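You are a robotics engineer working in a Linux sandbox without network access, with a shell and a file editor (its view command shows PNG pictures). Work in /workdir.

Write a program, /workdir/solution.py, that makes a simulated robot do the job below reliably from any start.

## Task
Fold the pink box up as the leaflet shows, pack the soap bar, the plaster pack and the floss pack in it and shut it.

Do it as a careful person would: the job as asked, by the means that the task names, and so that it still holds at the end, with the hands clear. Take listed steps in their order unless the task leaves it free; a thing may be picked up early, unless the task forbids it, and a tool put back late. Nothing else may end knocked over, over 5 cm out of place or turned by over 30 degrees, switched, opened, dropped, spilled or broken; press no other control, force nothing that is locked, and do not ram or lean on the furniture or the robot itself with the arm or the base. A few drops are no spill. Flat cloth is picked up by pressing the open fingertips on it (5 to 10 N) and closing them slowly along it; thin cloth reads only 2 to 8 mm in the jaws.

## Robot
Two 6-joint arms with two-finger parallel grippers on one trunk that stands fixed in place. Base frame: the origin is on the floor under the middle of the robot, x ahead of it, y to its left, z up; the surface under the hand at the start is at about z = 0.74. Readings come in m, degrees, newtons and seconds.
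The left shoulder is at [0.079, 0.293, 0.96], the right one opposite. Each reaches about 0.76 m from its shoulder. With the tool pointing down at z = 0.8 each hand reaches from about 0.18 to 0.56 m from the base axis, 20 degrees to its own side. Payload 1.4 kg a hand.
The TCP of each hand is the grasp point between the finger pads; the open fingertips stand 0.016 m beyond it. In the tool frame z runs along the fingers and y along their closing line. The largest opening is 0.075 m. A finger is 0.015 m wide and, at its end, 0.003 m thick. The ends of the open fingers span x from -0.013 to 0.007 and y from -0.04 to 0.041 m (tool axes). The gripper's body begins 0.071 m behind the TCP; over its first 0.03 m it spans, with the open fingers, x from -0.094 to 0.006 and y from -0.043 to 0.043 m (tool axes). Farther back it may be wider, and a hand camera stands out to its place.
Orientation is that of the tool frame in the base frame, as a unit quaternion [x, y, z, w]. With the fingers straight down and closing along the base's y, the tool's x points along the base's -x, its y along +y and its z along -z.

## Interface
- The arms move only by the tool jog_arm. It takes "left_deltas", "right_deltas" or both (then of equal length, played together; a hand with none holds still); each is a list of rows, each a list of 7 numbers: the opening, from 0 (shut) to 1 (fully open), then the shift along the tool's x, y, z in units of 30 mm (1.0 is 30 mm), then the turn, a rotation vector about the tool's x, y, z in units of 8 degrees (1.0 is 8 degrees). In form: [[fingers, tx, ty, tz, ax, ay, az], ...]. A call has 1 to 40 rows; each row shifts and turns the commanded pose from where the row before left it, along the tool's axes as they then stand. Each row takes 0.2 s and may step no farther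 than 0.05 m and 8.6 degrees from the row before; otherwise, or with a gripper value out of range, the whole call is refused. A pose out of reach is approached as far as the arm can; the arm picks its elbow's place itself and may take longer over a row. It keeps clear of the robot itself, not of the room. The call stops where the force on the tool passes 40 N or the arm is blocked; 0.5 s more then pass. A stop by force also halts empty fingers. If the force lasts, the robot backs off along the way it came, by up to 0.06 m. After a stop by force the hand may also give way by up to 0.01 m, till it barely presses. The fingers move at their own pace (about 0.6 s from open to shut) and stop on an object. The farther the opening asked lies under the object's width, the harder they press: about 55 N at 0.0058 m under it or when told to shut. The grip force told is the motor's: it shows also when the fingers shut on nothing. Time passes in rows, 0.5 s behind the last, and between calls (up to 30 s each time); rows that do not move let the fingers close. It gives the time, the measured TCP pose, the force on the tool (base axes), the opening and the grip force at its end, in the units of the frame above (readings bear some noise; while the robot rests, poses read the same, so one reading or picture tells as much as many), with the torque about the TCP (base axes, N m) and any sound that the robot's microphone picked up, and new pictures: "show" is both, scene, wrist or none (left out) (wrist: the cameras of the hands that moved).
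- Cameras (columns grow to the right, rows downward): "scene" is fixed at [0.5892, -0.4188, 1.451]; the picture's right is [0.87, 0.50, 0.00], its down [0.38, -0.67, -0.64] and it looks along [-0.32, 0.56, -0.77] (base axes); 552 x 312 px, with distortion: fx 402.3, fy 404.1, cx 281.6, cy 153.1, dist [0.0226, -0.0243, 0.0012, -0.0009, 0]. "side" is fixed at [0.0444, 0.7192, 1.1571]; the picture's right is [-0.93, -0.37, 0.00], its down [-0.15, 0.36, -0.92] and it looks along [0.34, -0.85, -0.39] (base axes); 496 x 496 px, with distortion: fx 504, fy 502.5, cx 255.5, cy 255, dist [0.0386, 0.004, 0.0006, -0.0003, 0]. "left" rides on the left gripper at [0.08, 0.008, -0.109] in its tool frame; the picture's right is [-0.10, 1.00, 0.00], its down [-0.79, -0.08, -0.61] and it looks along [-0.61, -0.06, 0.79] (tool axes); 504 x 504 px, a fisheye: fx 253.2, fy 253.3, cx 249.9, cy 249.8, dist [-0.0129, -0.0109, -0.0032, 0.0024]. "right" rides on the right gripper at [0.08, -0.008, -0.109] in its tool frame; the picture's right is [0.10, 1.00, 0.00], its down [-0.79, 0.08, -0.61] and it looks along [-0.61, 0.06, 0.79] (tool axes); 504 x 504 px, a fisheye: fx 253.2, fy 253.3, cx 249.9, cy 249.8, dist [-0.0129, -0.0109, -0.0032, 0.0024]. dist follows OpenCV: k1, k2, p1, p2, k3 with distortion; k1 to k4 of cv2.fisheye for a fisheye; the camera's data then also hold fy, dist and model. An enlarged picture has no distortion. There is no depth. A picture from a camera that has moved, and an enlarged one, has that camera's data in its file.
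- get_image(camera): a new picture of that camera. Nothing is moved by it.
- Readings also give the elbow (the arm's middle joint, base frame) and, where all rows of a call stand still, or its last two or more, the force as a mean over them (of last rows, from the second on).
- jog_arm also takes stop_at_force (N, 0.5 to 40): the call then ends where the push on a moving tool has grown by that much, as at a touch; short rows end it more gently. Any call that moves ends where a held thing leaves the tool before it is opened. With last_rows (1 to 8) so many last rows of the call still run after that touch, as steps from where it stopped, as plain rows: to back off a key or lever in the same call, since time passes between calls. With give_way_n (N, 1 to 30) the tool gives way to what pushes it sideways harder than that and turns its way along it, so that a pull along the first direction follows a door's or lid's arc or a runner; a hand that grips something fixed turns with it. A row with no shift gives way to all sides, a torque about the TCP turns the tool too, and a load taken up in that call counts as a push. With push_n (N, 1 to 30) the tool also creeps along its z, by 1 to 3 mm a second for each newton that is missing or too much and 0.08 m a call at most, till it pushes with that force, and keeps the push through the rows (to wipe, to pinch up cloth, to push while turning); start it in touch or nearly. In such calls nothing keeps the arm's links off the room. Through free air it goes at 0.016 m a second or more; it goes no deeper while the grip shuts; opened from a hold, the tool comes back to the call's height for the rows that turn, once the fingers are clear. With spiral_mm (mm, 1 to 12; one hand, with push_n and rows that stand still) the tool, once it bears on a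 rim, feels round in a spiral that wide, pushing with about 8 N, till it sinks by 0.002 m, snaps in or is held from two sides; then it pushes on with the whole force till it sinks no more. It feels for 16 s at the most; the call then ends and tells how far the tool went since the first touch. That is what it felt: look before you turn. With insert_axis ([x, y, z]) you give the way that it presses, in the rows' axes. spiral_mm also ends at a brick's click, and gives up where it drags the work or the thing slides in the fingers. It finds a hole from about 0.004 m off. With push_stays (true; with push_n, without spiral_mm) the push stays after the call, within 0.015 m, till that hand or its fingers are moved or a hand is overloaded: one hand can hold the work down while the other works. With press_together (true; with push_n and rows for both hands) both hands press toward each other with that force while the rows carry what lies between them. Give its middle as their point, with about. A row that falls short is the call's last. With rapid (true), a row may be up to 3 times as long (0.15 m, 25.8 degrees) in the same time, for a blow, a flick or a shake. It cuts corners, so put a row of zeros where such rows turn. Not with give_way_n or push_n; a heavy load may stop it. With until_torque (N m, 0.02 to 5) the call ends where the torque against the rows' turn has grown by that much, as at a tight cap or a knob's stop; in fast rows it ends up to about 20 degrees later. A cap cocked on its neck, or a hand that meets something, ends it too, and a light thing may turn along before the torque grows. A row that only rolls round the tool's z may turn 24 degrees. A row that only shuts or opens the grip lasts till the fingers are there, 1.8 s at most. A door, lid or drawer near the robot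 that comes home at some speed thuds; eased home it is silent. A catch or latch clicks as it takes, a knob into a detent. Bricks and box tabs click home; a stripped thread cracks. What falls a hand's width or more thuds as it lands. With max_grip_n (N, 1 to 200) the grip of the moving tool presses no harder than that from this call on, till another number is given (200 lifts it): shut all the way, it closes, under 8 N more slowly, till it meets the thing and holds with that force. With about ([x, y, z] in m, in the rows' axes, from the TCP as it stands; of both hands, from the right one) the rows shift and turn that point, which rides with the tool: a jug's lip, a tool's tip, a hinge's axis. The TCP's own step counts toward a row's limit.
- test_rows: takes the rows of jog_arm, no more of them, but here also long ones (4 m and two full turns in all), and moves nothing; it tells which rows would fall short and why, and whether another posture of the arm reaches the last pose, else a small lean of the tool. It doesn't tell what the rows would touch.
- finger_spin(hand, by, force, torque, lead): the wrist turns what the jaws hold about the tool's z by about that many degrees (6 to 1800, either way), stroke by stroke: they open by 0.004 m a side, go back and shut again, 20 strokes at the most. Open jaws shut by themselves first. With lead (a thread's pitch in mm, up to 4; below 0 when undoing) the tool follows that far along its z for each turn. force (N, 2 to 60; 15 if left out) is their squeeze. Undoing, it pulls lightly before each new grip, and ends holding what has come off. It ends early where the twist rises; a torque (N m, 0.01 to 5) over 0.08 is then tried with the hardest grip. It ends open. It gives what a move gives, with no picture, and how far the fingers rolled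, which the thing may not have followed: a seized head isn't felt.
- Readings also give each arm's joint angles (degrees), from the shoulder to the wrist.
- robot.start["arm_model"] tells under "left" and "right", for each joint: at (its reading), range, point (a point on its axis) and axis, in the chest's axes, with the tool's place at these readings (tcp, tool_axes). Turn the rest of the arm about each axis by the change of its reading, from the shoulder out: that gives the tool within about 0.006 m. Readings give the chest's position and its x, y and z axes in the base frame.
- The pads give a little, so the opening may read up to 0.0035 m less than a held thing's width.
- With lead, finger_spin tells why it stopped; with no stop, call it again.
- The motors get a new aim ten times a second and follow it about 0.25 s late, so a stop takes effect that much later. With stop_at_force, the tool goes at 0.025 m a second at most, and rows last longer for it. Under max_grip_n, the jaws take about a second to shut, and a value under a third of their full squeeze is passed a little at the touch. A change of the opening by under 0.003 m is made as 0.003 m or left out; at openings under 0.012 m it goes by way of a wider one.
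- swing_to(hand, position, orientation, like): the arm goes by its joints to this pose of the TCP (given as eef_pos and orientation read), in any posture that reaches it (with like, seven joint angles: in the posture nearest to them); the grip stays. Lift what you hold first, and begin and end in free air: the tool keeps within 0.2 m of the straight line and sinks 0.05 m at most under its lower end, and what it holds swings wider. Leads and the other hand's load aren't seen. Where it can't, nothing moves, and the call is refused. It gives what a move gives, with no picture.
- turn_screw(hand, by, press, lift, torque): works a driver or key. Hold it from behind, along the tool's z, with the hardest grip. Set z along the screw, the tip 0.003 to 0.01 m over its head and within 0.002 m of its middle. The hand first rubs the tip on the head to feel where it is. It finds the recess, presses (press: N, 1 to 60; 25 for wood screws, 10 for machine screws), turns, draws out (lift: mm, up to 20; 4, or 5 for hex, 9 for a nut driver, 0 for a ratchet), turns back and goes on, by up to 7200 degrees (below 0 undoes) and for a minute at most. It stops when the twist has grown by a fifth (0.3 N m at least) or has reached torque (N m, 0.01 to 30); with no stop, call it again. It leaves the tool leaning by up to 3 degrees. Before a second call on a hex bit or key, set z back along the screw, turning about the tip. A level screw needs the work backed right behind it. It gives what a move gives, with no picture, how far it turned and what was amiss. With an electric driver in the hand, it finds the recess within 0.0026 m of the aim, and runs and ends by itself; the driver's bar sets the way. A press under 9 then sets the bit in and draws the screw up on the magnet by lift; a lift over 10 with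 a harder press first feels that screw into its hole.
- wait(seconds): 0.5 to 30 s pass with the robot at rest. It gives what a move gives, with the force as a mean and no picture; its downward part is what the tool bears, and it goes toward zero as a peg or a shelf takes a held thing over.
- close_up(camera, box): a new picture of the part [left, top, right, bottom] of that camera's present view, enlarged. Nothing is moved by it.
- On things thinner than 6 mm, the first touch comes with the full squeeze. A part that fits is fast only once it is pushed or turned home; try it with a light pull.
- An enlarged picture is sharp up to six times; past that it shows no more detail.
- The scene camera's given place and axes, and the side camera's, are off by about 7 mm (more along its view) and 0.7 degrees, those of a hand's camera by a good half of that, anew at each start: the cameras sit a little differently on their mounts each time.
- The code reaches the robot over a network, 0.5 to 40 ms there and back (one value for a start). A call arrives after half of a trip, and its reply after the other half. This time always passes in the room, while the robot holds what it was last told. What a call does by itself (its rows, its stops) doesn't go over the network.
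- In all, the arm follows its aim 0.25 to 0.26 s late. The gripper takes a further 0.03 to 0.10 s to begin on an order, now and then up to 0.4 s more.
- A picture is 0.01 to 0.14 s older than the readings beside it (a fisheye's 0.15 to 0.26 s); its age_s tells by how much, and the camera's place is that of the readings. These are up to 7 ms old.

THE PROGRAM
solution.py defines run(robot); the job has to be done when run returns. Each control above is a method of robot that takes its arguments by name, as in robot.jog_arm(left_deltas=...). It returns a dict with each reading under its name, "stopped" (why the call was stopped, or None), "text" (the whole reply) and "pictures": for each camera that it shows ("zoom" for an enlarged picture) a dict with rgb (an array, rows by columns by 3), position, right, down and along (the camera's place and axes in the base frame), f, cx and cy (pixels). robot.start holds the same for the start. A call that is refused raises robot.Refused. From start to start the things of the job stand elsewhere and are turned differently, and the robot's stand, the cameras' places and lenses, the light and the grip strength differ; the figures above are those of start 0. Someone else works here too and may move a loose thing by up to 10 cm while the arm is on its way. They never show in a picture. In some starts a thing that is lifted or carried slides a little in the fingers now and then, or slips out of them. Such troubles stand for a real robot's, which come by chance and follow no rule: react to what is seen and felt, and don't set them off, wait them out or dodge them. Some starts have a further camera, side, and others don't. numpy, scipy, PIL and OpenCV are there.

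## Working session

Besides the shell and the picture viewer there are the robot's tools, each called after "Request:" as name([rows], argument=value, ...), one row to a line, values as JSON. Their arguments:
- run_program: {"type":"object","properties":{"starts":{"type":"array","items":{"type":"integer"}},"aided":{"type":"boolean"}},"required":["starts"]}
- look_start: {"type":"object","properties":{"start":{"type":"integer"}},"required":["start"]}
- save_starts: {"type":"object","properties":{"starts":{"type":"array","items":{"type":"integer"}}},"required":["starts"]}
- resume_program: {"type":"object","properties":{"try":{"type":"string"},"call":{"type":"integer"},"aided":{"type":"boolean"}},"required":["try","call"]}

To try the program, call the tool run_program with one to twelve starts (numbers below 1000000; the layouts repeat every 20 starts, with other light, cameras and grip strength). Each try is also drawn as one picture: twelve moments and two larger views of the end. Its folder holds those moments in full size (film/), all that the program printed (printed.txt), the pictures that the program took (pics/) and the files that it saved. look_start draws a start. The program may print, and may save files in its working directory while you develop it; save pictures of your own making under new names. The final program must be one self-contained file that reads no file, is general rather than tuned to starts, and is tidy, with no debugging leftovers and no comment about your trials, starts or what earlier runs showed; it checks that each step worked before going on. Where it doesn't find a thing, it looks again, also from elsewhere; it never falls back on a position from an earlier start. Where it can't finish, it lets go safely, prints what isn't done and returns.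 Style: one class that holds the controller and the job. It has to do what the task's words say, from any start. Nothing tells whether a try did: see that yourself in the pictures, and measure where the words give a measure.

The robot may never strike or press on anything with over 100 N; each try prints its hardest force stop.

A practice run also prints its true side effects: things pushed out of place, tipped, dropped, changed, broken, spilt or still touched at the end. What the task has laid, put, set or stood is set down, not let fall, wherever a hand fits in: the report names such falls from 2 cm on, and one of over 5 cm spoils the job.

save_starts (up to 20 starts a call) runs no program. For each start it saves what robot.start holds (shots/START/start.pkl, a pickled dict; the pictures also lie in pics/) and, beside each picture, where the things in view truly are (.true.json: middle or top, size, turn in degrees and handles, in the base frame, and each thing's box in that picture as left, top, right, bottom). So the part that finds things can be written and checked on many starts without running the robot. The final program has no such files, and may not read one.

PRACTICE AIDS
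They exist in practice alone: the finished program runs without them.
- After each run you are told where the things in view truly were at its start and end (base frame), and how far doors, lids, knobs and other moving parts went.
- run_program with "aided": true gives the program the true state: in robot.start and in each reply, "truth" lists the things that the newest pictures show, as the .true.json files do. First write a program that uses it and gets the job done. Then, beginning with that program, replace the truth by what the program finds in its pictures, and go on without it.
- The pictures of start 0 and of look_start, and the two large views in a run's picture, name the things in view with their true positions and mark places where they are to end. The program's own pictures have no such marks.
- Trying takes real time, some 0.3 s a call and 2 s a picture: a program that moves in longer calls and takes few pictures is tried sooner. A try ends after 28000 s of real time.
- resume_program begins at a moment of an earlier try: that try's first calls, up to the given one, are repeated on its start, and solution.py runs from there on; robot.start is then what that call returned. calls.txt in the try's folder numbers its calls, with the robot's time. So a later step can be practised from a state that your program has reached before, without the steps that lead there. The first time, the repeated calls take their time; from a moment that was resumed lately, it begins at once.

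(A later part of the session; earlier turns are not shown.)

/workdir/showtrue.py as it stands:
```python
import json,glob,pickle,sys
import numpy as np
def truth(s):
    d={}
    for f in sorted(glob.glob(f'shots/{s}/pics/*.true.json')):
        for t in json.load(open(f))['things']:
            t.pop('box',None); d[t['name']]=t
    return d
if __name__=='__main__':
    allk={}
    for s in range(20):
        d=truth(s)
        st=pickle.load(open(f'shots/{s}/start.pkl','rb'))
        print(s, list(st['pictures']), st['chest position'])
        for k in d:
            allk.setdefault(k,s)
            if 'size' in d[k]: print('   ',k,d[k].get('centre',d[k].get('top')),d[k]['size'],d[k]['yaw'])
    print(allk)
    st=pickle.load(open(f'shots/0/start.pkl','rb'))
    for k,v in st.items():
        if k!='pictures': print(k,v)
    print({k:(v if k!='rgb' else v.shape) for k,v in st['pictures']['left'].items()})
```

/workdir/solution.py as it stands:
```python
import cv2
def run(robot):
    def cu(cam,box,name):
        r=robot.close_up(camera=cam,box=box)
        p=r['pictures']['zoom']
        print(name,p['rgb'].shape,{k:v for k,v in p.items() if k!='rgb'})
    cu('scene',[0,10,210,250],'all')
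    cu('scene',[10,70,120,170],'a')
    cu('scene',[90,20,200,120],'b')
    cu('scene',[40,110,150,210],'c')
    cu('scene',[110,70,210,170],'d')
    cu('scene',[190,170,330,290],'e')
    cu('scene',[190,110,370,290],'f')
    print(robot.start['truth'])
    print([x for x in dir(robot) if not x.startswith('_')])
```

```bash
cd /workdir && cat > mont.py <<'E'
import cv2,sys,numpy as np
def mont(files,out,cols=3,scale=1.0,label=True):
    ims=[]
    for f in files:
        im=cv2.imread(f) if isinstance(f,str) else f
        im=cv2.resize(im,None,fx=scale,fy=scale,interpolation=cv2.INTER_CUBIC if scale>1 else cv2.INTER_AREA)
        if label and isinstance(f,str): cv2.putText(im,f.split('/')[-1][:-4],(3,13),0,0.45,(0,255,255),1)
        ims.append(im)
    H=max(i.shape[0] for i in ims);W=max(i.shape[1] for i in ims)
    rows=(len(ims)+cols-1)//cols
    o=np.zeros((rows*H,cols*W,3),np.uint8)
    for k,i in enumerate(ims):
        r,c=divmod(k,cols);o[r*H:r*H+i.shape[0],c*W:c*W+i.shape[1]]=i
    cv2.imwrite(out,o)
if __name__=='__main__':
    mont(sys.argv[3:],'pics/m.png',int(sys.argv[1]),float(sys.argv[2]))
E
python3 mont.py 2 1.4 runs/002_start1/pics/00[2-7]_zoom.png
```

```text
(no output)
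```

View /workdir/pics/m.png

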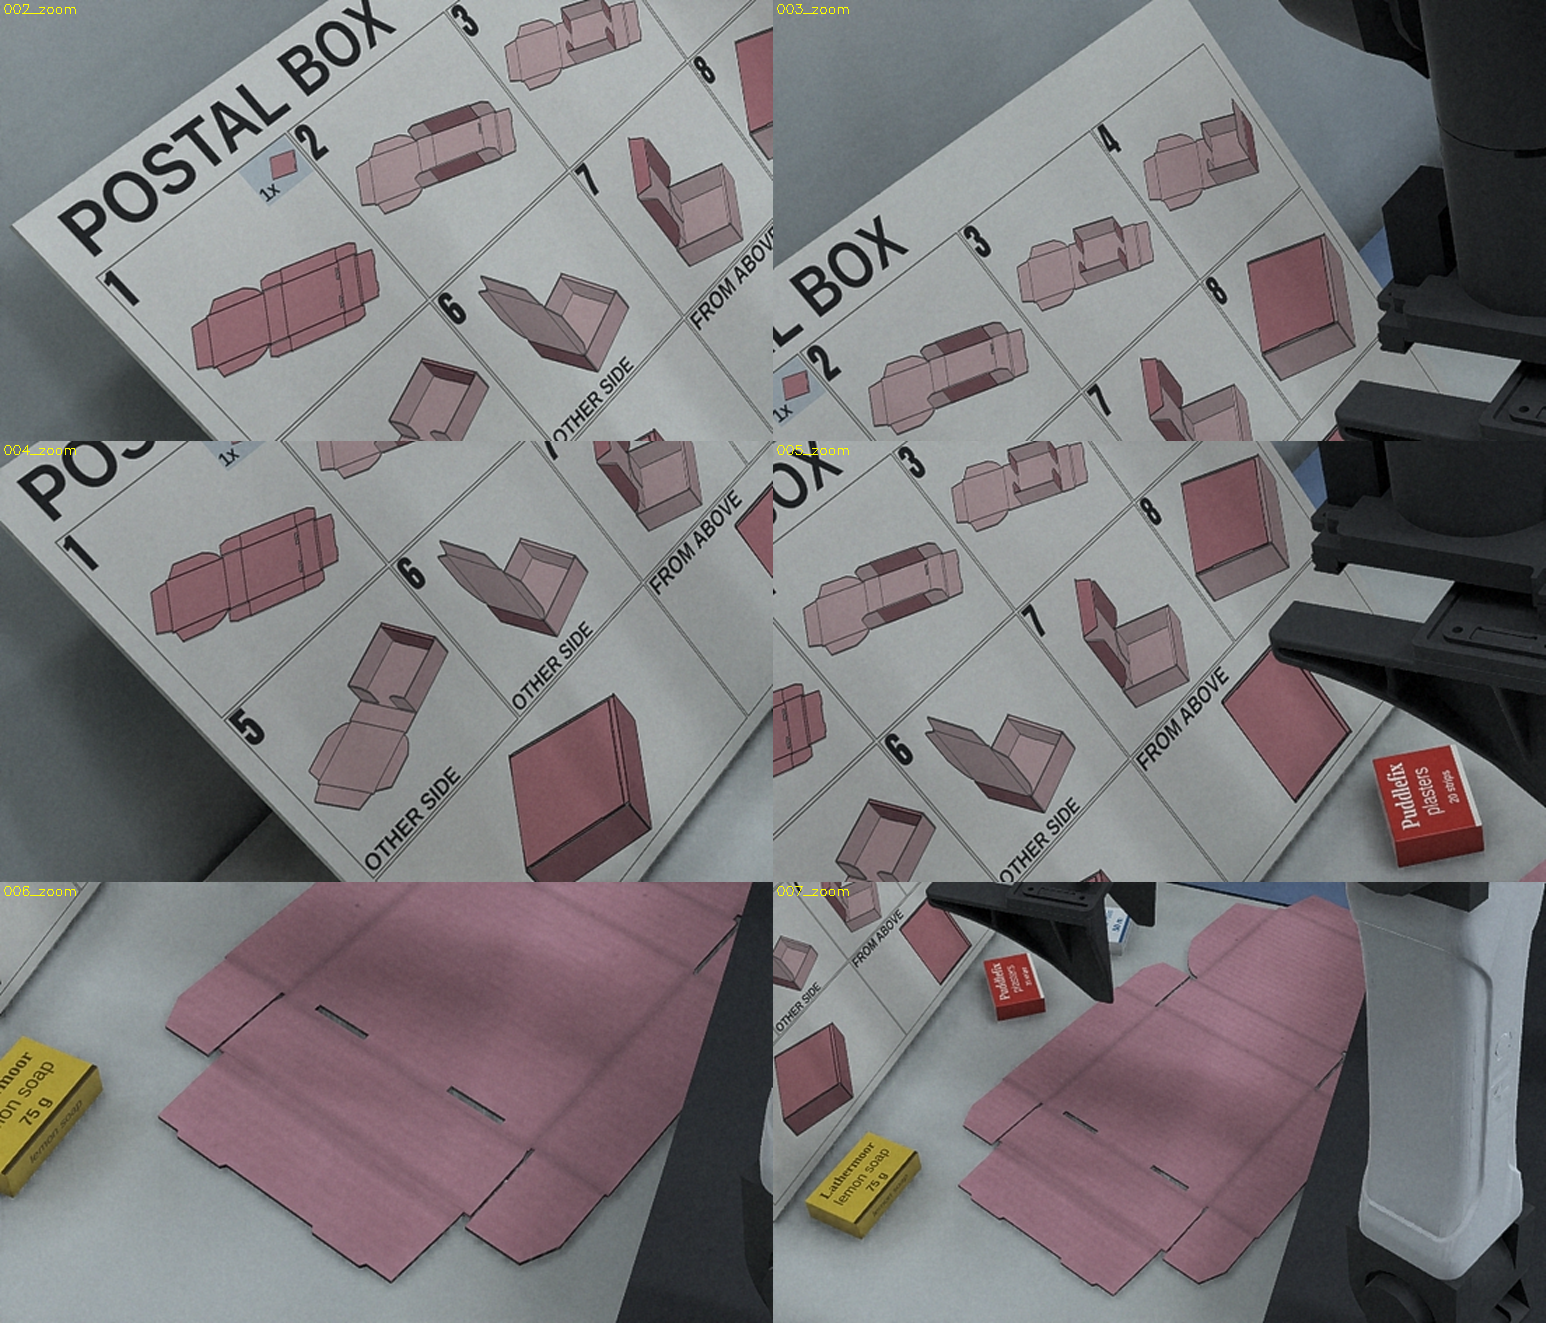

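```bash
cd /workdir
cat > geo0.py <<'E'
from showtrue import *
from collections import defaultdict
acc=defaultdict(list)
for s in range(20):
    d=truth(s)
    pts=[]
    for k in ['pink box','pink box lid','pink box lid flap','pink box back wall','pink box front wall','pink box wall top','pink box inner wall']:
        if k in d:
            pts.append(d[k]['centre'][:2])
            if 'pivot' in d[k]: pts.append(d[k]['pivot'][:2])
            if 'handles' in d[k]: pts.append(d[k]['handles'][0][:2])
    pts=np.array(pts);m=pts.mean(0);u=np.linalg.svd(pts-m)[2][0]
    y=np.radians(d['pink box']['yaw']);
    if u@[-np.sin(y),np.cos(y)]<0:u=-u
    R=np.array([[u[1],-u[0]],u]);c=np.array(d['pink box']['centre'][:2]);c=m+u*((c-m)@u)
    for k,t in d.items():
        if 'pivot' in t:
            for f in ['centre','pivot','handles']:
                if f in t: acc[k,f].append(R@(np.array(t[f]).ravel()[:2]-c))
for k in sorted(acc): print(k,len(acc[k]),np.round(np.mean(acc[k],0)*1000,1),np.round(np.std(acc[k],0)*1000,1))
for s in range(20):
    st=pickle.load(open(f'shots/{s}/start.pkl','rb'))
    print(s,st['left_eef_pos'],st['right_eef_pos'],[ (k,p['position'].round(2).tolist(),p['f']) for k,p in st['pictures'].items() if k in('scene','side')],st['pictures']['left']['f'],st['arm_model']['left']['point'][0])
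E
python3 geo0.py; python3 -c "help('modules')" 2>/dev/null | tr -s ' \n' ' ' | fold -w 4000 | tail -c 2500; which gcc g++ cc
```

```text
('pink box back wall', 'centre') 20 [ -0.  106.3] [0.3 0.5]
('pink box back wall', 'pivot') 20 [-0.1 81.8] [0.3 0.4]
('pink box front wall', 'centre') 19 [ 1.000e-01 -1.063e+02] [0.2 0.4]
('pink box front wall', 'pivot') 19 [  0.  -81.5] [0.3 0.4]
('pink box inner wall', 'centre') 19 [-1.000e-01 -1.616e+02] [0.2 0.4]
('pink box inner wall', 'handles') 19 [   0.  -177.5] [0.3 0.4]
('pink box inner wall', 'pivot') 19 [   0.  -137.3] [0.3 0.4]
('pink box left back ear', 'centre') 16 [-110.9  105.7] [0.2 0.4]
('pink box left back ear', 'handles') 16 [-101.1  126.8] [0.3 0.4]
('pink box left back ear', 'pivot') 16 [-111.7   78.4] [0.3 0.4]
('pink box left front ear', 'centre') 17 [-111.  -107.5] [0.4 0.4]
('pink box left front ear', 'handles') 17 [-101.1 -130.1] [0.4 0.5]
('pink box left front ear', 'pivot') 17 [-111.7  -78.2] [0.2 0.4]
('pink box left lid wing', 'centre') 17 [-100.9  210.5] [0.4 0.4]
('pink box left lid wing', 'handles') 17 [-115.   221.7] [0.3 0.5]
('pink box left lid wing', 'pivot') 17 [-82.  207.3] [0.3 0.5]
('pink box left side', 'centre') 11 [-111.2   -0. ] [0.3 0.4]
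('pink box left side', 'pivot') 11 [-86.5   0.1] [0.3 0.3]
('pink box lid', 'centre') 20 [1.000e-01 2.073e+02] [0.2 0.4]
('pink box lid', 'pivot') 20 [  0.  130.7] [0.2 0.4]
('pink box lid flap', 'centre') 11 [  0.  303.8] [0.2 0.3]
('pink box lid flap', 'handles') 11 [1.000e-01 3.166e+02] [0.2 0.4]
('pink box lid flap', 'pivot') 11 [-1.000e-01  2.836e+02] [0.3 0.4]
('pink box right back ear', 'centre') 11 [111.  105.7] [0.4 0.4]
('pink box right back ear', 'handles') 11 [106.7 126.9] [0.3 0.5]
('pink box right back ear', 'pivot') 11 [111.7  78.2] [0.2 0.2]
('pink box right front ear', 'centre') 12 [ 110.9 -107.4] [0.3 0.5]
('pink box right front ear', 'handles') 12 [ 106.6 -130.1] [0.2 0.6]
('pink box right front ear', 'pivot') 12 [111.5 -78.1] [0.2 0.5]
('pink box right lid wing', 'centre') 12 [100.9 210.5] [0.4 0.4]
('pink box right lid wing', 'handles') 12 [115.  221.9] [0.3 0.5]
('pink box right lid wing', 'pivot') 12 [ 82.2 207.3] [0.3 0.4]
('pink box right side', 'centre') 14 [1.111e+02 1.000e-01] [0.4 0.4]
('pink box right side', 'pivot') 14 [86.7  0.1] [0.3 0.4]
('pink box wall top', 'centre') 20 [  -0.  -134.1] [0.3 0.5]
('pink box wall top', 'pivot') 20 [   0.  -130.6] [0.2 0.4]
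0 [0.3558, 0.172, 0.952] [0.2914, -0.1597, 1.0252] [('scene', [0.59, -0.42, 1.45], 402.3), ('side', [0.04, 0.72, 1.16], 504.0)] 253.2 [0.06, 0.3, -0.0409]
1 [0.2978, 0.1519, 1.0057] [0.307, -0.1308, 1.006] [('scene', [0.11, 0.62, 1.41], 424.4), ('side', [-0.03, -0.62, 1.41], 610.2)] 253.2 [0.06, 0.3, -0.0409]
2 [0.2733, 0.0127, 0.9524] [0.3061, -0.2485, 0.9517] [('scene', [0.56, 0.48, 1.37], 381.4), ('side', [0.17, -0.06, 1.69], 538.9)] 253.2 [0.06, 0.3, -0.0409]
3 [0.3767, 0.1907, 0.9516] [0.3577, -0.1648, 0.9511] [('scene', [0.62, 1.01, 2.13], 424.4), ('side', [0.08, -0.04, 1.68], 586.3)] 253.2 [0.06, 0.3, -0.0409]
4 [0.2583, 0.0867, 1.0129] [0.3155, -0.1093, 0.9514] [('scene', [-0.04, 0.88, 1.51], 424.4), ('side', [-0.44, 1.53, 1.99], 676.0)] 253.2 [0.06, 0.3, -0.0409]
5 [0.3081, 0.1282, 1.0106] [0.3206, -0.093, 0.9514] [('scene', [0.23, 0.58, 1.5], 373.1), ('side', [0.15, -0.1, 1.67], 527.1)] 253.2 [0.06, 0.3, -0.0409]
6 [0.2969, 0.153, 1.01] [0.3199, -0.0958, 0.9516] [('scene', [0.59, 0.69, 1.42], 394.9), ('side', [-0.03, 0.8, 1.22], 586.1)] 253.2 [0.06, 0.3, -0.0409]
7 [0.3426, 0.197, 0.9516] [0.3558, -0.1679, 0.9512] [('scene', [0.54, 0.68, 1.37], 370.3), ('side', [0.16, -0.07, 1.69], 581.2)] 253.2 [0.06, 0.3, -0.0409]
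8 [0.2856, 0.1756, 1.0201] [0.3141, -0.1131, 0.9515] [('scene', [0.16, 0.72, 1.4], 403.9), ('side', [-0.06, 1.28, 1.85], 676.0)] 253.2 [0.06, 0.3, -0.0409]
9 [0.3589, 0.164, 0.9513] [0.3145, -0.1065, 0.9513] [('scene', [0.14, -0.82, 1.64], 424.4), ('side', [-0.16, 1.11, 1.86], 676.0)] 253.2 [0.06, 0.3, -0.0409]
10 [0.2613, 0.0777, 0.9837] [0.3598, -0.2718, 0.9513] [('scene', [0.17, 0.55, 1.48], 320.3), ('side', [0.66, 0.61, 1.85], 676.0)] 253.2 [0.06, 0.3, -0.0409]
11 [0.3057, 0.1357, 1.0007] [0.3603, -0.1605, 0.9509] [('scene', [0.72, 0.56, 1.49], 342.6), ('side', [0.15, -0.06, 1.67], 541.7)] 253.2 [0.06, 0.3, -0.0409]
12 [0.3591, 0.1648, 0.952] [0.3765, -0.2121, 0.9508] [('scene', [0.42, 0.63, 1.39], 366.2), ('side', [0.18, -0.06, 1.68], 521.9)] 253.2 [0.06, 0.3, -0.0409]
13 [0.2837, 0.4285, 0.9944] [0.2902, -0.1633, 1.0047] [('scene', [0.14, -0.64, 1.43], 352.3), ('side', [0.09, 0.41, 1.64], 600.2)] 253.2 [0.06, 0.3, -0.0409]
14 [0.2704, 0.0333, 0.9885] [0.3075, -0.2471, 0.9517] [('scene', [0.28, 0.75, 1.77], 424.4), ('side', [-0.4, 0.63, 2.14], 676.0)] 253.2 [0.06, 0.3, -0.0409]
15 [0.32, 0.0909, 0.952] [0.3392, -0.2023, 0.9513] [('scene', [0.76, 0.44, 1.5], 386.2), ('side', [0.3, -0.66, 1.4], 468.1)] 253.2 [0.06, 0.3, -0.0409]
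16 [0.3131, 0.1175, 0.9514] [0.3017, -0.1412, 1.005] [('scene', [0.17, -0.61, 1.34], 424.4), ('side', [0.54, 0.72, 1.34], 573.5)] 253.2 [0.06, 0.3, -0.0409]
17 [0.3165, 0.1049, 0.9891] [0.3833, -0.2363, 0.9506] [('scene', [0.26, 1.09, 2.05], 424.4), ('side', [0.17, 0.06, 1.71], 610.4)] 253.2 [0.06, 0.3, -0.0409]
18 [0.3384, 0.2061, 0.975] [0.3138, -0.1154, 0.952] [('scene', [0.34, 1.04, 1.62], 424.4), ('side', [0.13, 0.06, 1.71], 617.3)] 253.2 [0.06, 0.3, -0.0409]
19 [0.3423, 0.1942, 0.9507] [0.266, -0.0633, 0.9894] [('scene', [0.14, 0.81, 1.3], 375.3), ('side', [0.2, -0.57, 1.3], 607.6)] 253.2 [0.06, 0.3, -0.0409]
e _bisect _testclinic_limited gettext shlex _blake2 _testexternalinspection glfw showtrue _bz2 _testimportmultiple glob shutil _codecs _testinternalcapi graphlib signal _codecs_cn _testlimitedcapi grp site _codecs_hk _testmultiphase gzip smtplib _codecs_iso2022 _testsinglephase hashlib socket _codecs_jp _thread heapq socketserver _codecs_kr _threading_local hmac solution _codecs_tw _tokenize html sqlite3 _collections _tracemalloc http sre_compile _collections_abc _typing idlelib sre_constants _colorize _uuid imaplib sre_parse _compat_pickle _warnings importlib ssl _compression _weakref importlib_resources stat _contextvars _weakrefset inspect statistics _csv _xxtestfuzz io string _ctypes _zoneinfo ipaddress stringprep _ctypes_test abc itertools struct _curses absl json subprocess _curses_panel antigravity keyword symtable _datetime argparse linecache sys _dbm array locale sysconfig _decimal ast logging syslog _elementtree asyncio lzma tabnanny _functools atexit mailbox tarfile _gdbm base64 marshal tempfile _hashlib bdb math termios _heapq binascii mimetypes test _imp bisect mmap textwrap _interpchannels builtins modulefinder this _interpqueues bz2 mont threading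 _interpreters cProfile mujoco time _io calendar multiprocessing timeit _ios_support cmath netrc tkinter _json cmd ntpath token _locale code nturl2path tokenize _lsprof codecs numbers tomllib _lzma codeop numpy trace _markupbase collections opcode traceback _md5 colorsys operator tracemalloc _multibytecodec compileall optparse tty _multiprocessing concurrent os turtle _opcode configparser pathlib turtledemo _opcode_metadata contextlib pdb types _operator contextvars pickle typing _osx_support copy pickletools typing_extensions _pickle copyreg pkgutil unicodedata _posixshmem csv platform unittest _posixsubprocess ctypes plistlib urllib _py_abc curses poplib uuid _pydatetime cv2 posix venv _pydecimal dataclasses posixpath warnings _pyio datetime pprint wave _pylong dbm profile weakref _pyrepl decimal pstats webbrowser _queue difflib pty wsgiref _random dis pwd xml _sha1 doctest py_compile xmlrpc _sha2 email pyclbr xxlimited _sha3 encodings pydoc xxlimited_35 _signal ensurepip pydoc_data xxsubtype _sitebuiltins enum pyexpat zipapp _socket errno queue zipfile _sqlite3 etils quopri zipimport _sre faulthandler random zipp _ssl fcntl re zlib _stat filecmp readline zoneinfo Enter any module name to get more help. Or, type "modules spam" to search for modules whose name or summary contain the string "spam". which: no gcc in (/usr/local/sbin:/usr/local/bin:/usr/sbin:/usr/bin:/sbin:/bin)
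which: no g++ in (/usr/local/sbin:/usr/local/bin:/usr/sbin:/usr/bin:/sbin:/bin)
which: no cc in (/usr/local/sbin:/usr/local/bin:/usr/sbin:/usr/bin:/sbin:/bin)
```

```bash
cd /workdir && python3 -c "import mujoco; print(mujoco.__version__)"; mkdir -p dev && cat > dev/lib0.py <<'E'
import cv2, time, pickle
import numpy as np
from scipy.spatial.transform import Rotation as Rot
np.set_printoptions(precision=4, suppress=True, linewidth=160)
DOWN=np.diag([-1.,1,-1])
def rz(d): return Rot.from_euler('z',d,degrees=True).as_matrix()
def ry(d): return Rot.from_euler('y',d,degrees=True).as_matrix()
def rx(d): return Rot.from_euler('x',d,degrees=True).as_matrix()
class C:
    def __init__(s,robot):
        s.robot=robot; s.r=robot.start; s.log=[]
        s.cmd={h:s.pose(h) for h in('left','right')}
        s.grip={h:min(1,s.r[h+'_width']/0.075) for h in('left','right')}
        s.log.append(('start',robot.start))
    def pose(s,h): return np.array(s.r[h+'_eef_pos']),Rot.from_quat(s.r[h+'_orientation']).as_matrix()
    def rows(s,p0,R0,p1,R1,g,n):
        rv=Rot.from_matrix(R0.T@R1).as_rotvec();out=[]
        for i in range(n):
            R=R0@Rot.from_rotvec(rv*i/n).as_matrix()
            out.append([float(g)]+[float(x) for x in R.T@(p1-p0)/n/0.03]+[float(x) for x in np.degrees(rv)/n/8])
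        return out
    def go(s,h,p,R=None,g=None,step=0.02,frm='meas',**kw):
        p0,R0=s.pose(h) if frm=='meas' else s.cmd[h]
        p=np.array(p,float);R=s.cmd[h][1] if R is None else R
        if g is not None:s.grip[h]=g
        n=int(max(1,np.ceil(np.linalg.norm(p-p0)/step),np.ceil(np.degrees(Rot.from_matrix(R0.T@R).magnitude())/7)))
        t=time.time();t0=s.r['time']
        s.r=s.robot.jog_arm(**{h+'_deltas':s.rows(p0,R0,p,R,s.grip[h],min(n,40))},**kw)
        s.cmd[h]=(p,R);q,Q=s.pose(h)
        print(h,p,'err',(q-p)*1000,Rot.from_matrix(Q@R.T).as_rotvec(degrees=True).round(1),'F',s.r[h+'_force'],s.r['stopped'],'dt %.1f real %.1f'%(s.r['time']-t0,time.time()-t))
        s.log.append(('go',s.r))
        return s.r
    def save(s): pickle.dump(s.log,open('log.pkl','wb'))
E
cat > dev/e1.py <<'E'
def proj(p,X):
    d=np.array(X)-p['position'];z=d@p['along'];return np.array([p['cx']+p['f']*(d@p['right'])/z,p['cy']+p['f']*(d@p['down'])/z]),z
def run(robot):
    c=C(robot)
    def cu(cam,X,w):
        u,z=proj(robot.start['pictures'][cam],X);k=robot.start['pictures'][cam]['f']*w/z/2
        r=robot.close_up(camera=cam,box=[int(u[0]-k),int(u[1]-k),int(u[0]+k),int(u[1]+k)]);c.log.append(('zoom',r));return r
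    h='left'
    r=c.go(h,[0.32,0.25,0.88],DOWN,frm='cmd',show='wrist');print(r['text'])
    for i in range(3): c.go(h,[0.32,0.25,0.88],DOWN,frm='cmd')
    for yaw,g in [(30,1),(30,0),(-60,0),(-60,1)]:
        c.go(h,[0.32,0.25,0.98],rz(yaw)@DOWN,g,frm='cmd',show='wrist')
        r=cu('side',c.pose(h)[0]+c.pose(h)[1]@[-0.02,0,-0.07],0.28)
        r=cu('side',c.pose(h)[0]+c.pose(h)[1]@[-0.02,0,-0.03],0.13)
    print(r['text'],r.keys())
    for yaw,g in [(30,1),(120,1),(120,0)]:
        c.go(h,[0.32,0.25,0.98],rz(yaw)@DOWN,g,frm='cmd')
    r=cu('side',c.pose(h)[0]+c.pose(h)[1]@[-0.02,0,-0.07],0.28)
    r=cu('side',c.pose(h)[0]+c.pose(h)[1]@[-0.0,0,-0.03],0.13)
    print(c.r['text'])
    c.go(h,[0.32,0.25,0.98],DOWN,1)
    for y in [0.25,0.1,0.0]:
        c.go(h,[0.27,y,0.86],DOWN,1,show='wrist')
        t=time.time();r=robot.close_up(camera=h,box=[100,30,400,330]);c.log.append(('zoom',r));print('zoomtime',time.time()-t,r['pictures']['zoom']['rgb'].shape)
    t=time.time();r=robot.get_image(camera='scene');print(time.time()-t)
    print(robot.test_rows(left_deltas=[[1,0,0,0,0,5,0],[1,0,0,0,0,-10,0]]))
    c.save()
E
cat dev/lib0.py dev/e1.py > solution.py
```

```text
3.10.0
```

Request:
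run_program(starts=[0], aided=true)

```text
start 0: the program ran to its end; ended at 28 s after 30 calls; force stops 0; side effects: none; picture: runs/003_start0/film.png
truly, at the start (base frame, m): pink box middle [0.306, -0.026, 0.741], turned 0.0 degrees; soap bar middle [0.489, 0.173, 0.75], turned 87.0 degrees; pink box inside top [0.306, -0.024, 0.743], turned 0.0 degrees; plaster pack middle [0.505, -0.013, 0.749], turned -90.0 degrees; floss pack middle [0.5, -0.121, 0.749], turned -112.0 degrees; pink box right lid wing middle [0.406, 0.185, 0.741], turned to 0.0 degrees (shut 90.0, open 0.0); pink box lid middle [0.305, 0.182, 0.741], turned to 0.0 degrees (shut 90.0, open 0.0); pink box back wall middle [0.305, 0.081, 0.741], turned to -0.0 degrees (shut 90.0, open 0.0); pink box right back ear middle [0.416, 0.081, 0.741], turned to 0.0 degrees (shut 90.0, open 0.0); pink box lid flap middle [0.304, 0.278, 0.741], turned to 0.0 degrees (shut 90.0, open 0.0); pink box left lid wing middle [0.204, 0.184, 0.741], turned to 0.0 degrees (shut 90.0, open 0.0); pink box left back ear middle [0.194, 0.079, 0.741], turned to 0.0 degrees (shut 90.0, open 0.0); pink box wall top middle [0.307, -0.16, 0.741], turned to -0.0 degrees (shut 90.0, open 0.0); pink box front wall middle [0.307, -0.132, 0.741], turned to -0.0 degrees (shut 90.0, open 0.0); pink box inner wall middle [0.307, -0.187, 0.741], turned to 0.0 degrees (shut 90.0, open 0.0); pink box right side middle [0.417, -0.025, 0.741], turned to 0.0 degrees (shut 90.0, open 0.0)
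truly, at the end (base frame, m): pink box middle [0.306, -0.026, 0.741], turned 0.0 degrees; soap bar middle [0.489, 0.173, 0.75], turned 87.0 degrees; pink box inside top [0.306, -0.024, 0.743], turned 0.0 degrees; plaster pack middle [0.505, -0.013, 0.749], turned -90.0 degrees; floss pack middle [0.5, -0.121, 0.749], turned -112.0 degrees; pink box left side middle [0.195, -0.026, 0.741], turned to 0.0 degrees (shut 90.0, open 0.0); pink box back wall middle [0.305, 0.081, 0.741], turned to -0.0 degrees (shut 90.0, open 0.0); pink box left back ear middle [0.194, 0.079, 0.741], turned to 0.0 degrees (shut 90.0, open 0.0); pink box front wall middle [0.307, -0.132, 0.741], turned to -0.0 degrees (shut 90.0, open 0.0); pink box right side middle [0.417, -0.025, 0.741], turned to 0.0 degrees (shut 90.0, open 0.0); pink box left front ear middle [0.196, -0.134, 0.741], turned to -0.0 degrees (shut 90.0, open 0.0); pink box right back ear middle [0.416, 0.081, 0.741], turned to 0.0 degrees (shut 90.0, open 0.0); pink box wall top middle [0.307, -0.16, 0.741], turned to -0.0 degrees (shut 90.0, open 0.0); pink box lid middle [0.305, 0.182, 0.741], turned to 0.0 degrees (shut 90.0, open 0.0); pink box inner wall middle [0.307, -0.187, 0.741], turned to 0.0 degrees (shut 90.0, open 0.0); pink box left lid wing middle [0.204, 0.184, 0.741], turned to 0.0 degrees (shut 90.0, open 0.0)
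truly, parts that move: pink box right lid wing turns from 90 (shut) to 0 (open) degrees: 0 at the start, 0 to 0 on the way, 0 at the end; pink box lid turns from 90 (shut) to 0 (open) degrees: 0 at the start, 0 to 0 on the way, 0 at the end; pink box back wall turns from 90 (shut) to 0 (open) degrees: -0 at the start, -0 to -0 on the way, -0 at the end; pink box right back ear turns from 90 (shut) to 0 (open) degrees: 0 at the start, 0 to 0 on the way, 0 at the end; pink box lid flap turns from 90 (shut) to 0 (open) degrees: 0 at the start, 0 to 0 on the way, 0 at the end; pink box left lid wing turns from 90 (shut) to 0 (open) degrees: 0 at the start, 0 to 0 on the way, 0 at the end; pink box left back ear turns from 90 (shut) to 0 (open) degrees: 0 at the start, 0 to 0 on the way, 0 at the end; pink box wall top turns from 90 (shut) to 0 (open) degrees: -0 at the start, -0 to -0 on the way, -0 at the end
': 0.0}, {'name': 'plaster pack', 'centre': [0.505, -0.013, 0.749], 'size': [0.07, 0.046, 0.019], 'yaw': -90.0, 'tilt': 0, 'foot_top_z': [0.74, 0.759]}, {'name': 'floss pack', 'centre': [0.5, -0.121, 0.749], 'size': [0.056, 0.048, 0.018], 'yaw': -112.0, 'tilt': 0, 'foot_top_z': [0.74, 0.758]}, {'name': 'pink box left side', 'centre': [0.195, -0.026, 0.741], 'moves': 'turns', 'axis': [-0.01, 1.0, 0.0], 'pivot': [0.219, -0.026, 0.741], 'now': 0.0, 'shut_open': [90.0, 0.0]}, {'name': 'pink box back wall', 'centre': [0.305, 0.081, 0.741], 'moves': 'turns', 'axis': [1.0, 0.01, 0.0], 'pivot': [0.305, 0.056, 0.741], 'now': -0.0, 'shut_open': [90.0, 0.0]}, {'name': 'pink box left back ear', 'centre': [0.194, 0.079, 0.741], 'handles': [[0.204, 0.1, 0.741]], 'moves': 'turns', 'axis': [1.0, 0.01, 0.0], 'pivot': [0.194, 0.052, 0.741], 'now': 0.0, 'shut_open': [90.0, 0.0]}, {'name':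 'pink box front wall', 'centre': [0.307, -0.132, 0.741], 'moves': 'turns', 'axis': [-1.0, -0.01, 0.0], 'pivot': [0.306, -0.107, 0.741], 'now': -0.0, 'shut_open': [90.0, 0.0]}, {'name': 'pink box right side', 'centre': [0.417, -0.025, 0.741], 'moves': 'turns', 'axis': [0.01, -1.0, 0.0], 'pivot': [0.392, -0.025, 0.741], 'now': 0.0, 'shut_open': [90.0, 0.0]}, {'name': 'pink box left front ear', 'centre': [0.196, -0.134, 0.741], 'handles': [[0.206, -0.156, 0.741]], 'moves': 'turns', 'axis': [-1.0, -0.01, 0.0], 'pivot': [0.195, -0.105, 0.741], 'now': -0.0, 'shut_open': [90.0, 0.0]}, {'name': 'pink box right back ear', 'centre': [0.416, 0.081, 0.741], 'handles': [[0.412, 0.102, 0.741]], 'moves': 'turns', 'axis': [1.0, 0.01, 0.0], 'pivot': [0.417, 0.053, 0.741], 'now': 0.0, 'shut_open': [90.0, 0.0]}, {'name': 'pink box wall top', 'centre': [0.307, -0.16, 0.741], 'moves': 'turns', 'axis': [-1.0, -0.01, 0.0], 'pivot': [0.307, -0.156, 0.741], 'now': -0.0, 'shut_open': [90.0, 0.0]}, {'name': 'pink box lid', 'centre': [0.305, 0.182, 0.741], 'moves': 'turns', 'axis': [1.0, 0.01, 0.0], 'pivot': [0.305, 0.105, 0.741], 'now': 0.0, 'shut_open': [90.0, 0.0]}, {'name': 'pink box inner wall', 'centre': [0.307, -0.187, 0.741], 'handles': [[0.307, -0.203, 0.741]], 'moves': 'turns', 'axis': [-1.0, -0.01, 0.0], 'pivot': [0.307, -0.163, 0.741], 'now': 0.0, 'shut_open': [90.0, 0.0]}, {'name': 'pink box left lid wing', 'centre': [0.204, 0.184, 0.741], 'handles': [[0.19, 0.195, 0.741]], 'moves': 'turns', 'axis': [-0.01, 1.0, 0.0], 'pivot': [0.223, 0.181, 0.741], 'now': 0.0, 'shut_open': [90.0, 0.0]}], 'pictures': {}}
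```

```bash
cd /workdir; cut -c1-600 runs/003_start0/printed.txt | grep -v '^right_\|^chest' | head -70; ls runs/003_start0/pics/*.png | tr '\n' ' ' | sed 's#runs/003_start0/pics/##g'; python3 mont.py 4 0.9 $(ls runs/003_start0/pics/*zoom.png | head -12)
```

```text
left [0.32 0.25 0.88] err [ 0.  -0.1 -0.6] [0.3 0.1 0. ] F [1.0, -0.3, -0.4] None dt 1.8 real 2.0
time: 1.8
left_eef_pos: [0.32, 0.2499, 0.8794]
left_orientation: [0.0, 1.0, 0.003, -0.001]
left_force: [1.0, -0.3, -0.4]
left_wrist_torque: [0.03, 0.05, 0.02]
left_width: 0.0749
left_grip_force: 0.1
left_joint angles: [9.5, 12.4, 0.0, 114.3, 53.5, 90.3, 9.5]
left_elbow: [0.136, 0.2869, 1.218]
left joints allow a turn about the tool's z of: [130.0, -110.0]
left [0.32 0.25 0.88] err [-0.3 -0.4 -0.6] [0.2 0.1 0. ] F [0.2, 0.4, 0.2] None dt 0.7 real 0.5
left [0.32 0.25 0.88] err [-0.3 -0.4 -0.6] [0.2 0.1 0. ] F [1.4, -0.7, -0.3] None dt 0.7 real 0.5
left [0.32 0.25 0.88] err [-0.3 -0.4 -0.6] [0.2 0.1 0. ] F [0.6, -0.1, 0.1] None dt 0.7 real 0.5
left [0.32 0.25 0.98] err [-0.5 -1.2 -1.4] [-0.3  0.3 -0.3] F [0.2, 0.2, -0.1] None dt 1.8 real 1.8
left [0.32 0.25 0.98] err [ 0.2 -0.7  0.1] [-0.   0.1 -0.2] F [0.1, -0.5, -0.7] None dt 1.1 real 1.3
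left [0.32 0.25 0.98] err [ 0.2  1.2 -0.7] [-0.2  0.3  0.3] F [-1.9, 0.1, -2.0] None dt 3.3 real 2.6
left [0.32 0.25 0.98] err [ 0.5  0.9 -0.7] [-0.1 -0.1  0.1] F [-0.2, 0.6, 0.2] None dt 1.3 real 1.5
4.31 times; it has an f, cx and cy of its own dict_keys(['stopped', 'text', '4.31 times; it has an f, cx and cy of its own', 'truth', 'pictures'])
left [0.32 0.25 0.98] err [ 0.1  0.2 -0.6] [ 0.   0.  -0.3] F [1.4, 0.2, 0.6] None dt 3.2 real 2.0
left [0.32 0.25 0.98] err [0.4 3.3 0.1] [-0.2 -0.1 -4.2] F [0.5, -0.4, 0.9] None dt 3.1 real 2.0
left [0.32 0.25 0.98] err [ 0.   2.5 -0.3] [-0.3  0.  -3.9] F [-1.0, -0.7, 0.4] None dt 1.1 real 0.9
time: 18.8
left_eef_pos: [0.32, 0.2525, 0.9797]
left_orientation: [0.849, -0.529, 0.001, 0.002]
left_force: [-1.0, -0.7, 0.4]
left_mean force: [-0.05, -0.06, -0.29]
left_wrist_torque: [-0.02, -0.02, -0.01]
left_width: 0.0
left_grip_force: 37.9
left_joint angles: [1.7, -6.8, 0.0, 111.1, 75.8, 89.8, 117.8]
left_elbow: [0.0491, 0.3001, 1.222]
left joints allow a turn about the tool's z of: [250.0, 0.0]
left [0.32 0.25 0.98] err [-0.6  1.1  0. ] [0.1 0.  0.3] F [-1.9, 0.6, -1.3] None dt 4.0 real 2.5
left [0.27 0.25 0.86] err [1.2 0.1 1.1] [-0.3 -0.3 -0.3] F [0.6, 0.8, 0.1] None dt 1.9 real 2.0
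zoomtime 0.4704275131225586 (504, 504, 3)
left [0.27 0.1  0.86] err [-2.6 -0.7 -0.1] [-0.3  0.3 -0.1] F [-0.8, 1.0, -0.8] None dt 2.1 real 1.9
zoomtime 0.428119421005249 (504, 504, 3)
left [0.27 0.   0.86] err [ 1.2 -1.8 -1.7] [ 0.   0.3 -0.2] F [-1.0, 0.9, 0.0] None dt 1.6 real 1.6
zoomtime 0.46837472915649414 (504, 504, 3)
0.3258042335510254
{'stopped': None, 'text': 'left hand would fall short: row 1 (row 1: joint 4 at its end (1 is at the shoulder); short by 0.001 m and 7.0 degrees; another posture of the arm reaches the last pose)', 'left hand would fall short': 'row 1 (row 1: joint 4 at its end (1 is at the shoulder); short by 0.001 m and 7.0 degrees; another posture of the arm reaches the last pose)', 'truth': [{'name': 'pink box', 'centre': [0.306, -0.026, 0.741], 'size': [0.173, 0.163, 0.003], 'yaw': 0.0, 'tilt': 0, 'foot_top_z': [0.74, 0.743]}, {'name': 'soap bar', 'centre': [0.489, 0.173, 0.75], 'size': [0.078, 0.05, 0.02
000_left.png 000_right.png 000_scene.png 000_side.png 001_left.png 005_left.png 007_zoom.png 008_zoom.png 009_left.png 010_zoom.png 011_zoom.png 012_left.png 013_zoom.png 014_zoom.png 015_left.png 017_zoom.png 018_zoom.png 023_zoom.png 024_zoom.png 027_left.png 028_zoom.png 029_left.png 030_zoom.png 031_left.png 033_zoom.png 034_scene.png 
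```

View /workdir/pics/m.png

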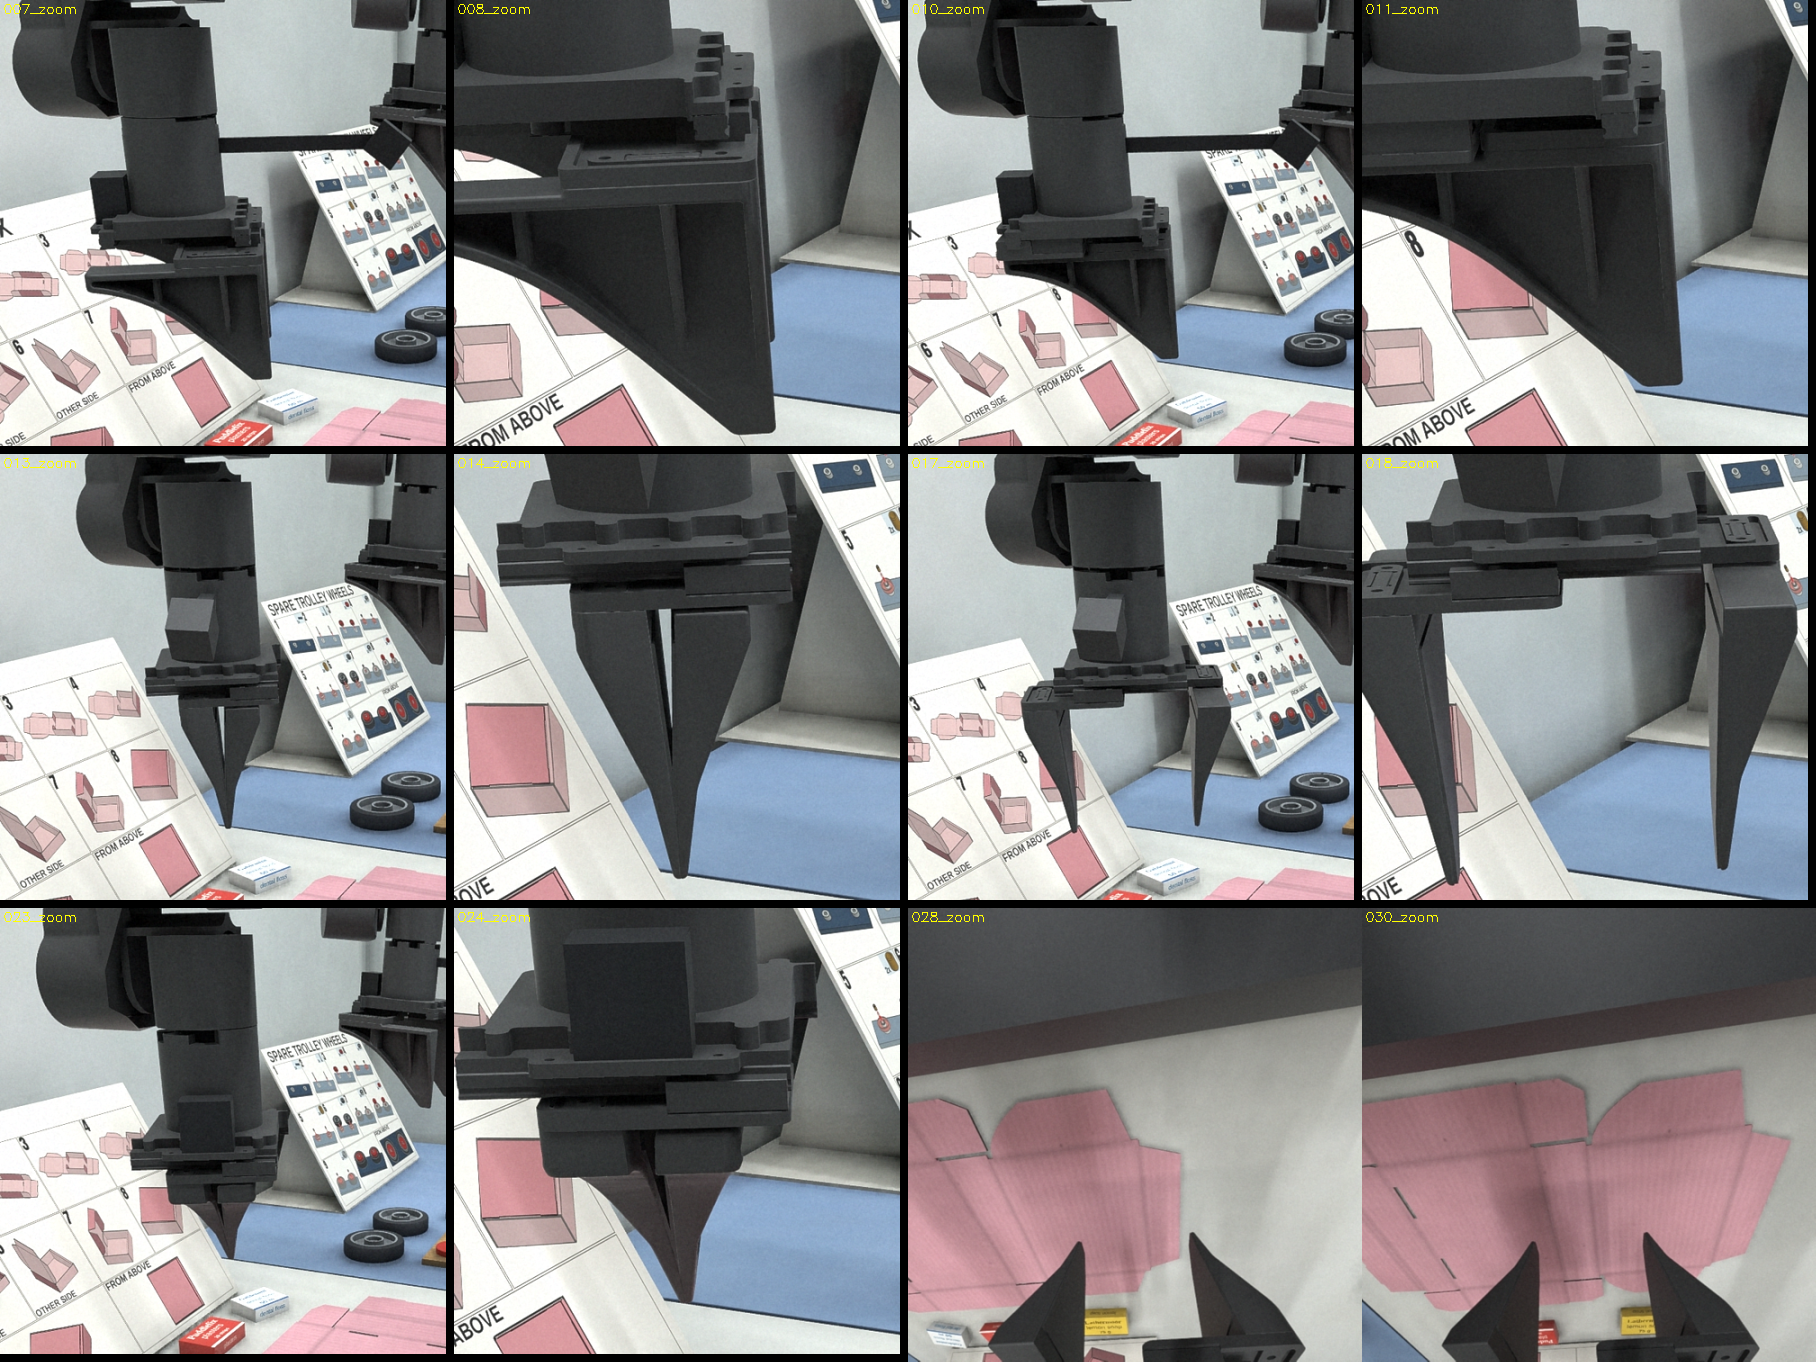

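```bash
cd /workdir
cat > dev/e2.py <<'E'
def proj(p,X):
    d=np.array(X)-p['position'];z=d@p['along'];return np.array([p['cx']+p['f']*(d@p['right'])/z,p['cy']+p['f']*(d@p['down'])/z]),z
def run(robot):
    c=C(robot)
    def cu(cam,X,w):
        u,z=proj(robot.start['pictures'][cam],X);k=robot.start['pictures'][cam]['f']*w/z/2
        r=robot.close_up(camera=cam,box=[int(u[0]-k),int(u[1]-k),int(u[0]+k),int(u[1]+k)]);c.log.append(('zoom',r));return r
    b=[t for t in robot.start['truth'] if t['name']=='pink box'][0];B=rz(b['yaw']);o=np.array(b['centre'])
    park={'left':[0.3,0.42,0.98],'right':[0.3,-0.42,0.98]}
    for h in park:c.go(h,park[h],DOWN,frm='cmd',step=0.04)
    cu('side',o+B@[0,0.07,0],0.6)
    for y in(-0.1,0.07,0.24):cu('side',o+B@[0,y,0],0.33)
    rng=np.random.default_rng(0)
    for h,sg in(('left',1),('right',-1)):
        for i in range(22):
            p=o+[rng.uniform(-0.12,0.06),rng.uniform(-0.12,0.2),rng.uniform(0.04,0.18)]
            az=np.degrees(np.arctan2(p[1]-sg*0.3,p[0]-0.06))
            R=rz(az)@ry(rng.uniform(-45,10))@rx(rng.uniform(-20,20))@rz(rng.uniform(-80,80))@DOWN
            p[2]+=0.03
            c.go(h,p,R,1,frm='cmd',step=0.04,show='wrist')
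        c.go(h,park[h],DOWN,frm='cmd',step=0.04)
    c.save()
    print(' '*3000)
E
cat dev/lib0.py dev/e2.py > solution.py
```

```text
(no output)
```

Request:
run_program(starts=[11], aided=true)

```text
start 11: the program ran to its end; ended at 118 s after 52 calls; force stops 2, the hardest at 40 N; side effects: none; picture: runs/004_start11/film.png
truly, at the start (base frame, m): pink box middle [0.471, 0.019, 0.741], turned 14.0 degrees; soap bar middle [0.65, 0.125, 0.75], turned -75.0 degrees; pink box inside top [0.471, 0.021, 0.743], turned 14.0 degrees; plaster pack middle [0.661, -0.05, 0.749], turned -90.0 degrees; floss pack middle [0.617, -0.254, 0.749], turned 51.0 degrees; pink box left front ear middle [0.389, -0.112, 0.741], turned to -0.0 degrees (shut 90.0, open 0.0); pink box inner wall middle [0.51, -0.138, 0.741], turned to 0.0 degrees (shut 90.0, open 0.0); pink box wall top middle [0.504, -0.111, 0.741], turned to -0.0 degrees (shut 90.0, open 0.0); pink box left side middle [0.363, -0.008, 0.741], turned to 0.0 degrees (shut 90.0, open 0.0); pink box front wall middle [0.497, -0.084, 0.741], turned to -0.0 degrees (shut 90.0, open 0.0); pink box left back ear middle [0.338, 0.095, 0.741], turned to 0.0 degrees (shut 90.0, open 0.0); pink box left lid wing middle [0.322, 0.199, 0.741], turned to 0.0 degrees (shut 90.0, open 0.0); pink box back wall middle [0.445, 0.122, 0.741], turned to -0.0 degrees (shut 90.0, open 0.0); pink box lid middle [0.421, 0.22, 0.741], turned to 0.0 degrees (shut 90.0, open 0.0); pink box lid flap middle [0.398, 0.314, 0.741], turned to 0.0 degrees (shut 90.0, open 0.0); pink box right front ear middle [0.605, -0.058, 0.741], turned to -0.0 degrees (shut 90.0, open 0.0)
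truly, at the end (base frame, m): pink box middle [0.497, 0.002, 0.742], turned 16.0 degrees; soap bar middle [0.65, 0.125, 0.75], turned -75.0 degrees; pink box inside top [0.496, 0.004, 0.743], turned 16.0 degrees; plaster pack middle [0.684, -0.05, 0.749], turned -90.0 degrees; floss pack middle [0.617, -0.254, 0.749], turned 51.0 degrees; thread guard middle [0.473, -0.487, 0.756], turned 0.0 degrees; thread guard middle [0.387, -0.487, 0.762], turned 0.0 degrees; spare wheel middle [0.59, -0.47, 0.752], turned 0.0 degrees; pink box lid flap middle [0.413, 0.294, 0.742], turned to 0.0 degrees (shut 90.0, open 0.0); guard board middle [0.43, -0.53, 0.752], turned -90.0 degrees; thread guard middle [0.473, -0.573, 0.756], turned 0.0 degrees; pink box inner wall middle [0.542, -0.153, 0.742], turned to -0.0 degrees (shut 90.0, open 0.0); thread guard middle [0.387, -0.573, 0.762], turned 0.0 degrees; pink box left front ear middle [0.42, -0.132, 0.742], turned to 0.1 degrees (shut 90.0, open 0.0); pink box wall top middle [0.534, -0.127, 0.742], turned to 0.0 degrees (shut 90.0, open 0.0); pink box left lid wing middle [0.342, 0.177, 0.742], turned to 0.0 degrees (shut 90.0, open 0.0)
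truly, parts that move: pink box left front ear turns from 90 (shut) to 0 (open) degrees: -0 at the start, -0 to 0.1 on the way, 0.1 at the end; pink box inner wall turns from 90 (shut) to 0 (open) degrees: 0 at the start, 0 to 0 on the way, -0 at the end; pink box wall top turns from 90 (shut) to 0 (open) degrees: -0 at the start, -0 to -0 on the way, 0 at the end; pink box left side turns from 90 (shut) to 0 (open) degrees: 0 at the start, 0 to 0.1 on the way, 0.1 at the end; pink box front wall turns from 90 (shut) to 0 (open) degrees: -0 at the start, -0 to -0 on the way, 0 at the end; pink box left back ear turns from 90 (shut) to 0 (open) degrees: 0 at the start, 0 to 0.2 on the way, 0.2 at the end; pink box left lid wing turns from 90 (shut) to 0 (open) degrees: 0 at the start, 0 to 0 on the way, 0 at the end; pink box back wall turns from 90 (shut) to 0 (open) degrees: -0 at the start, -0 to -0 on the way, -0 at the end
```

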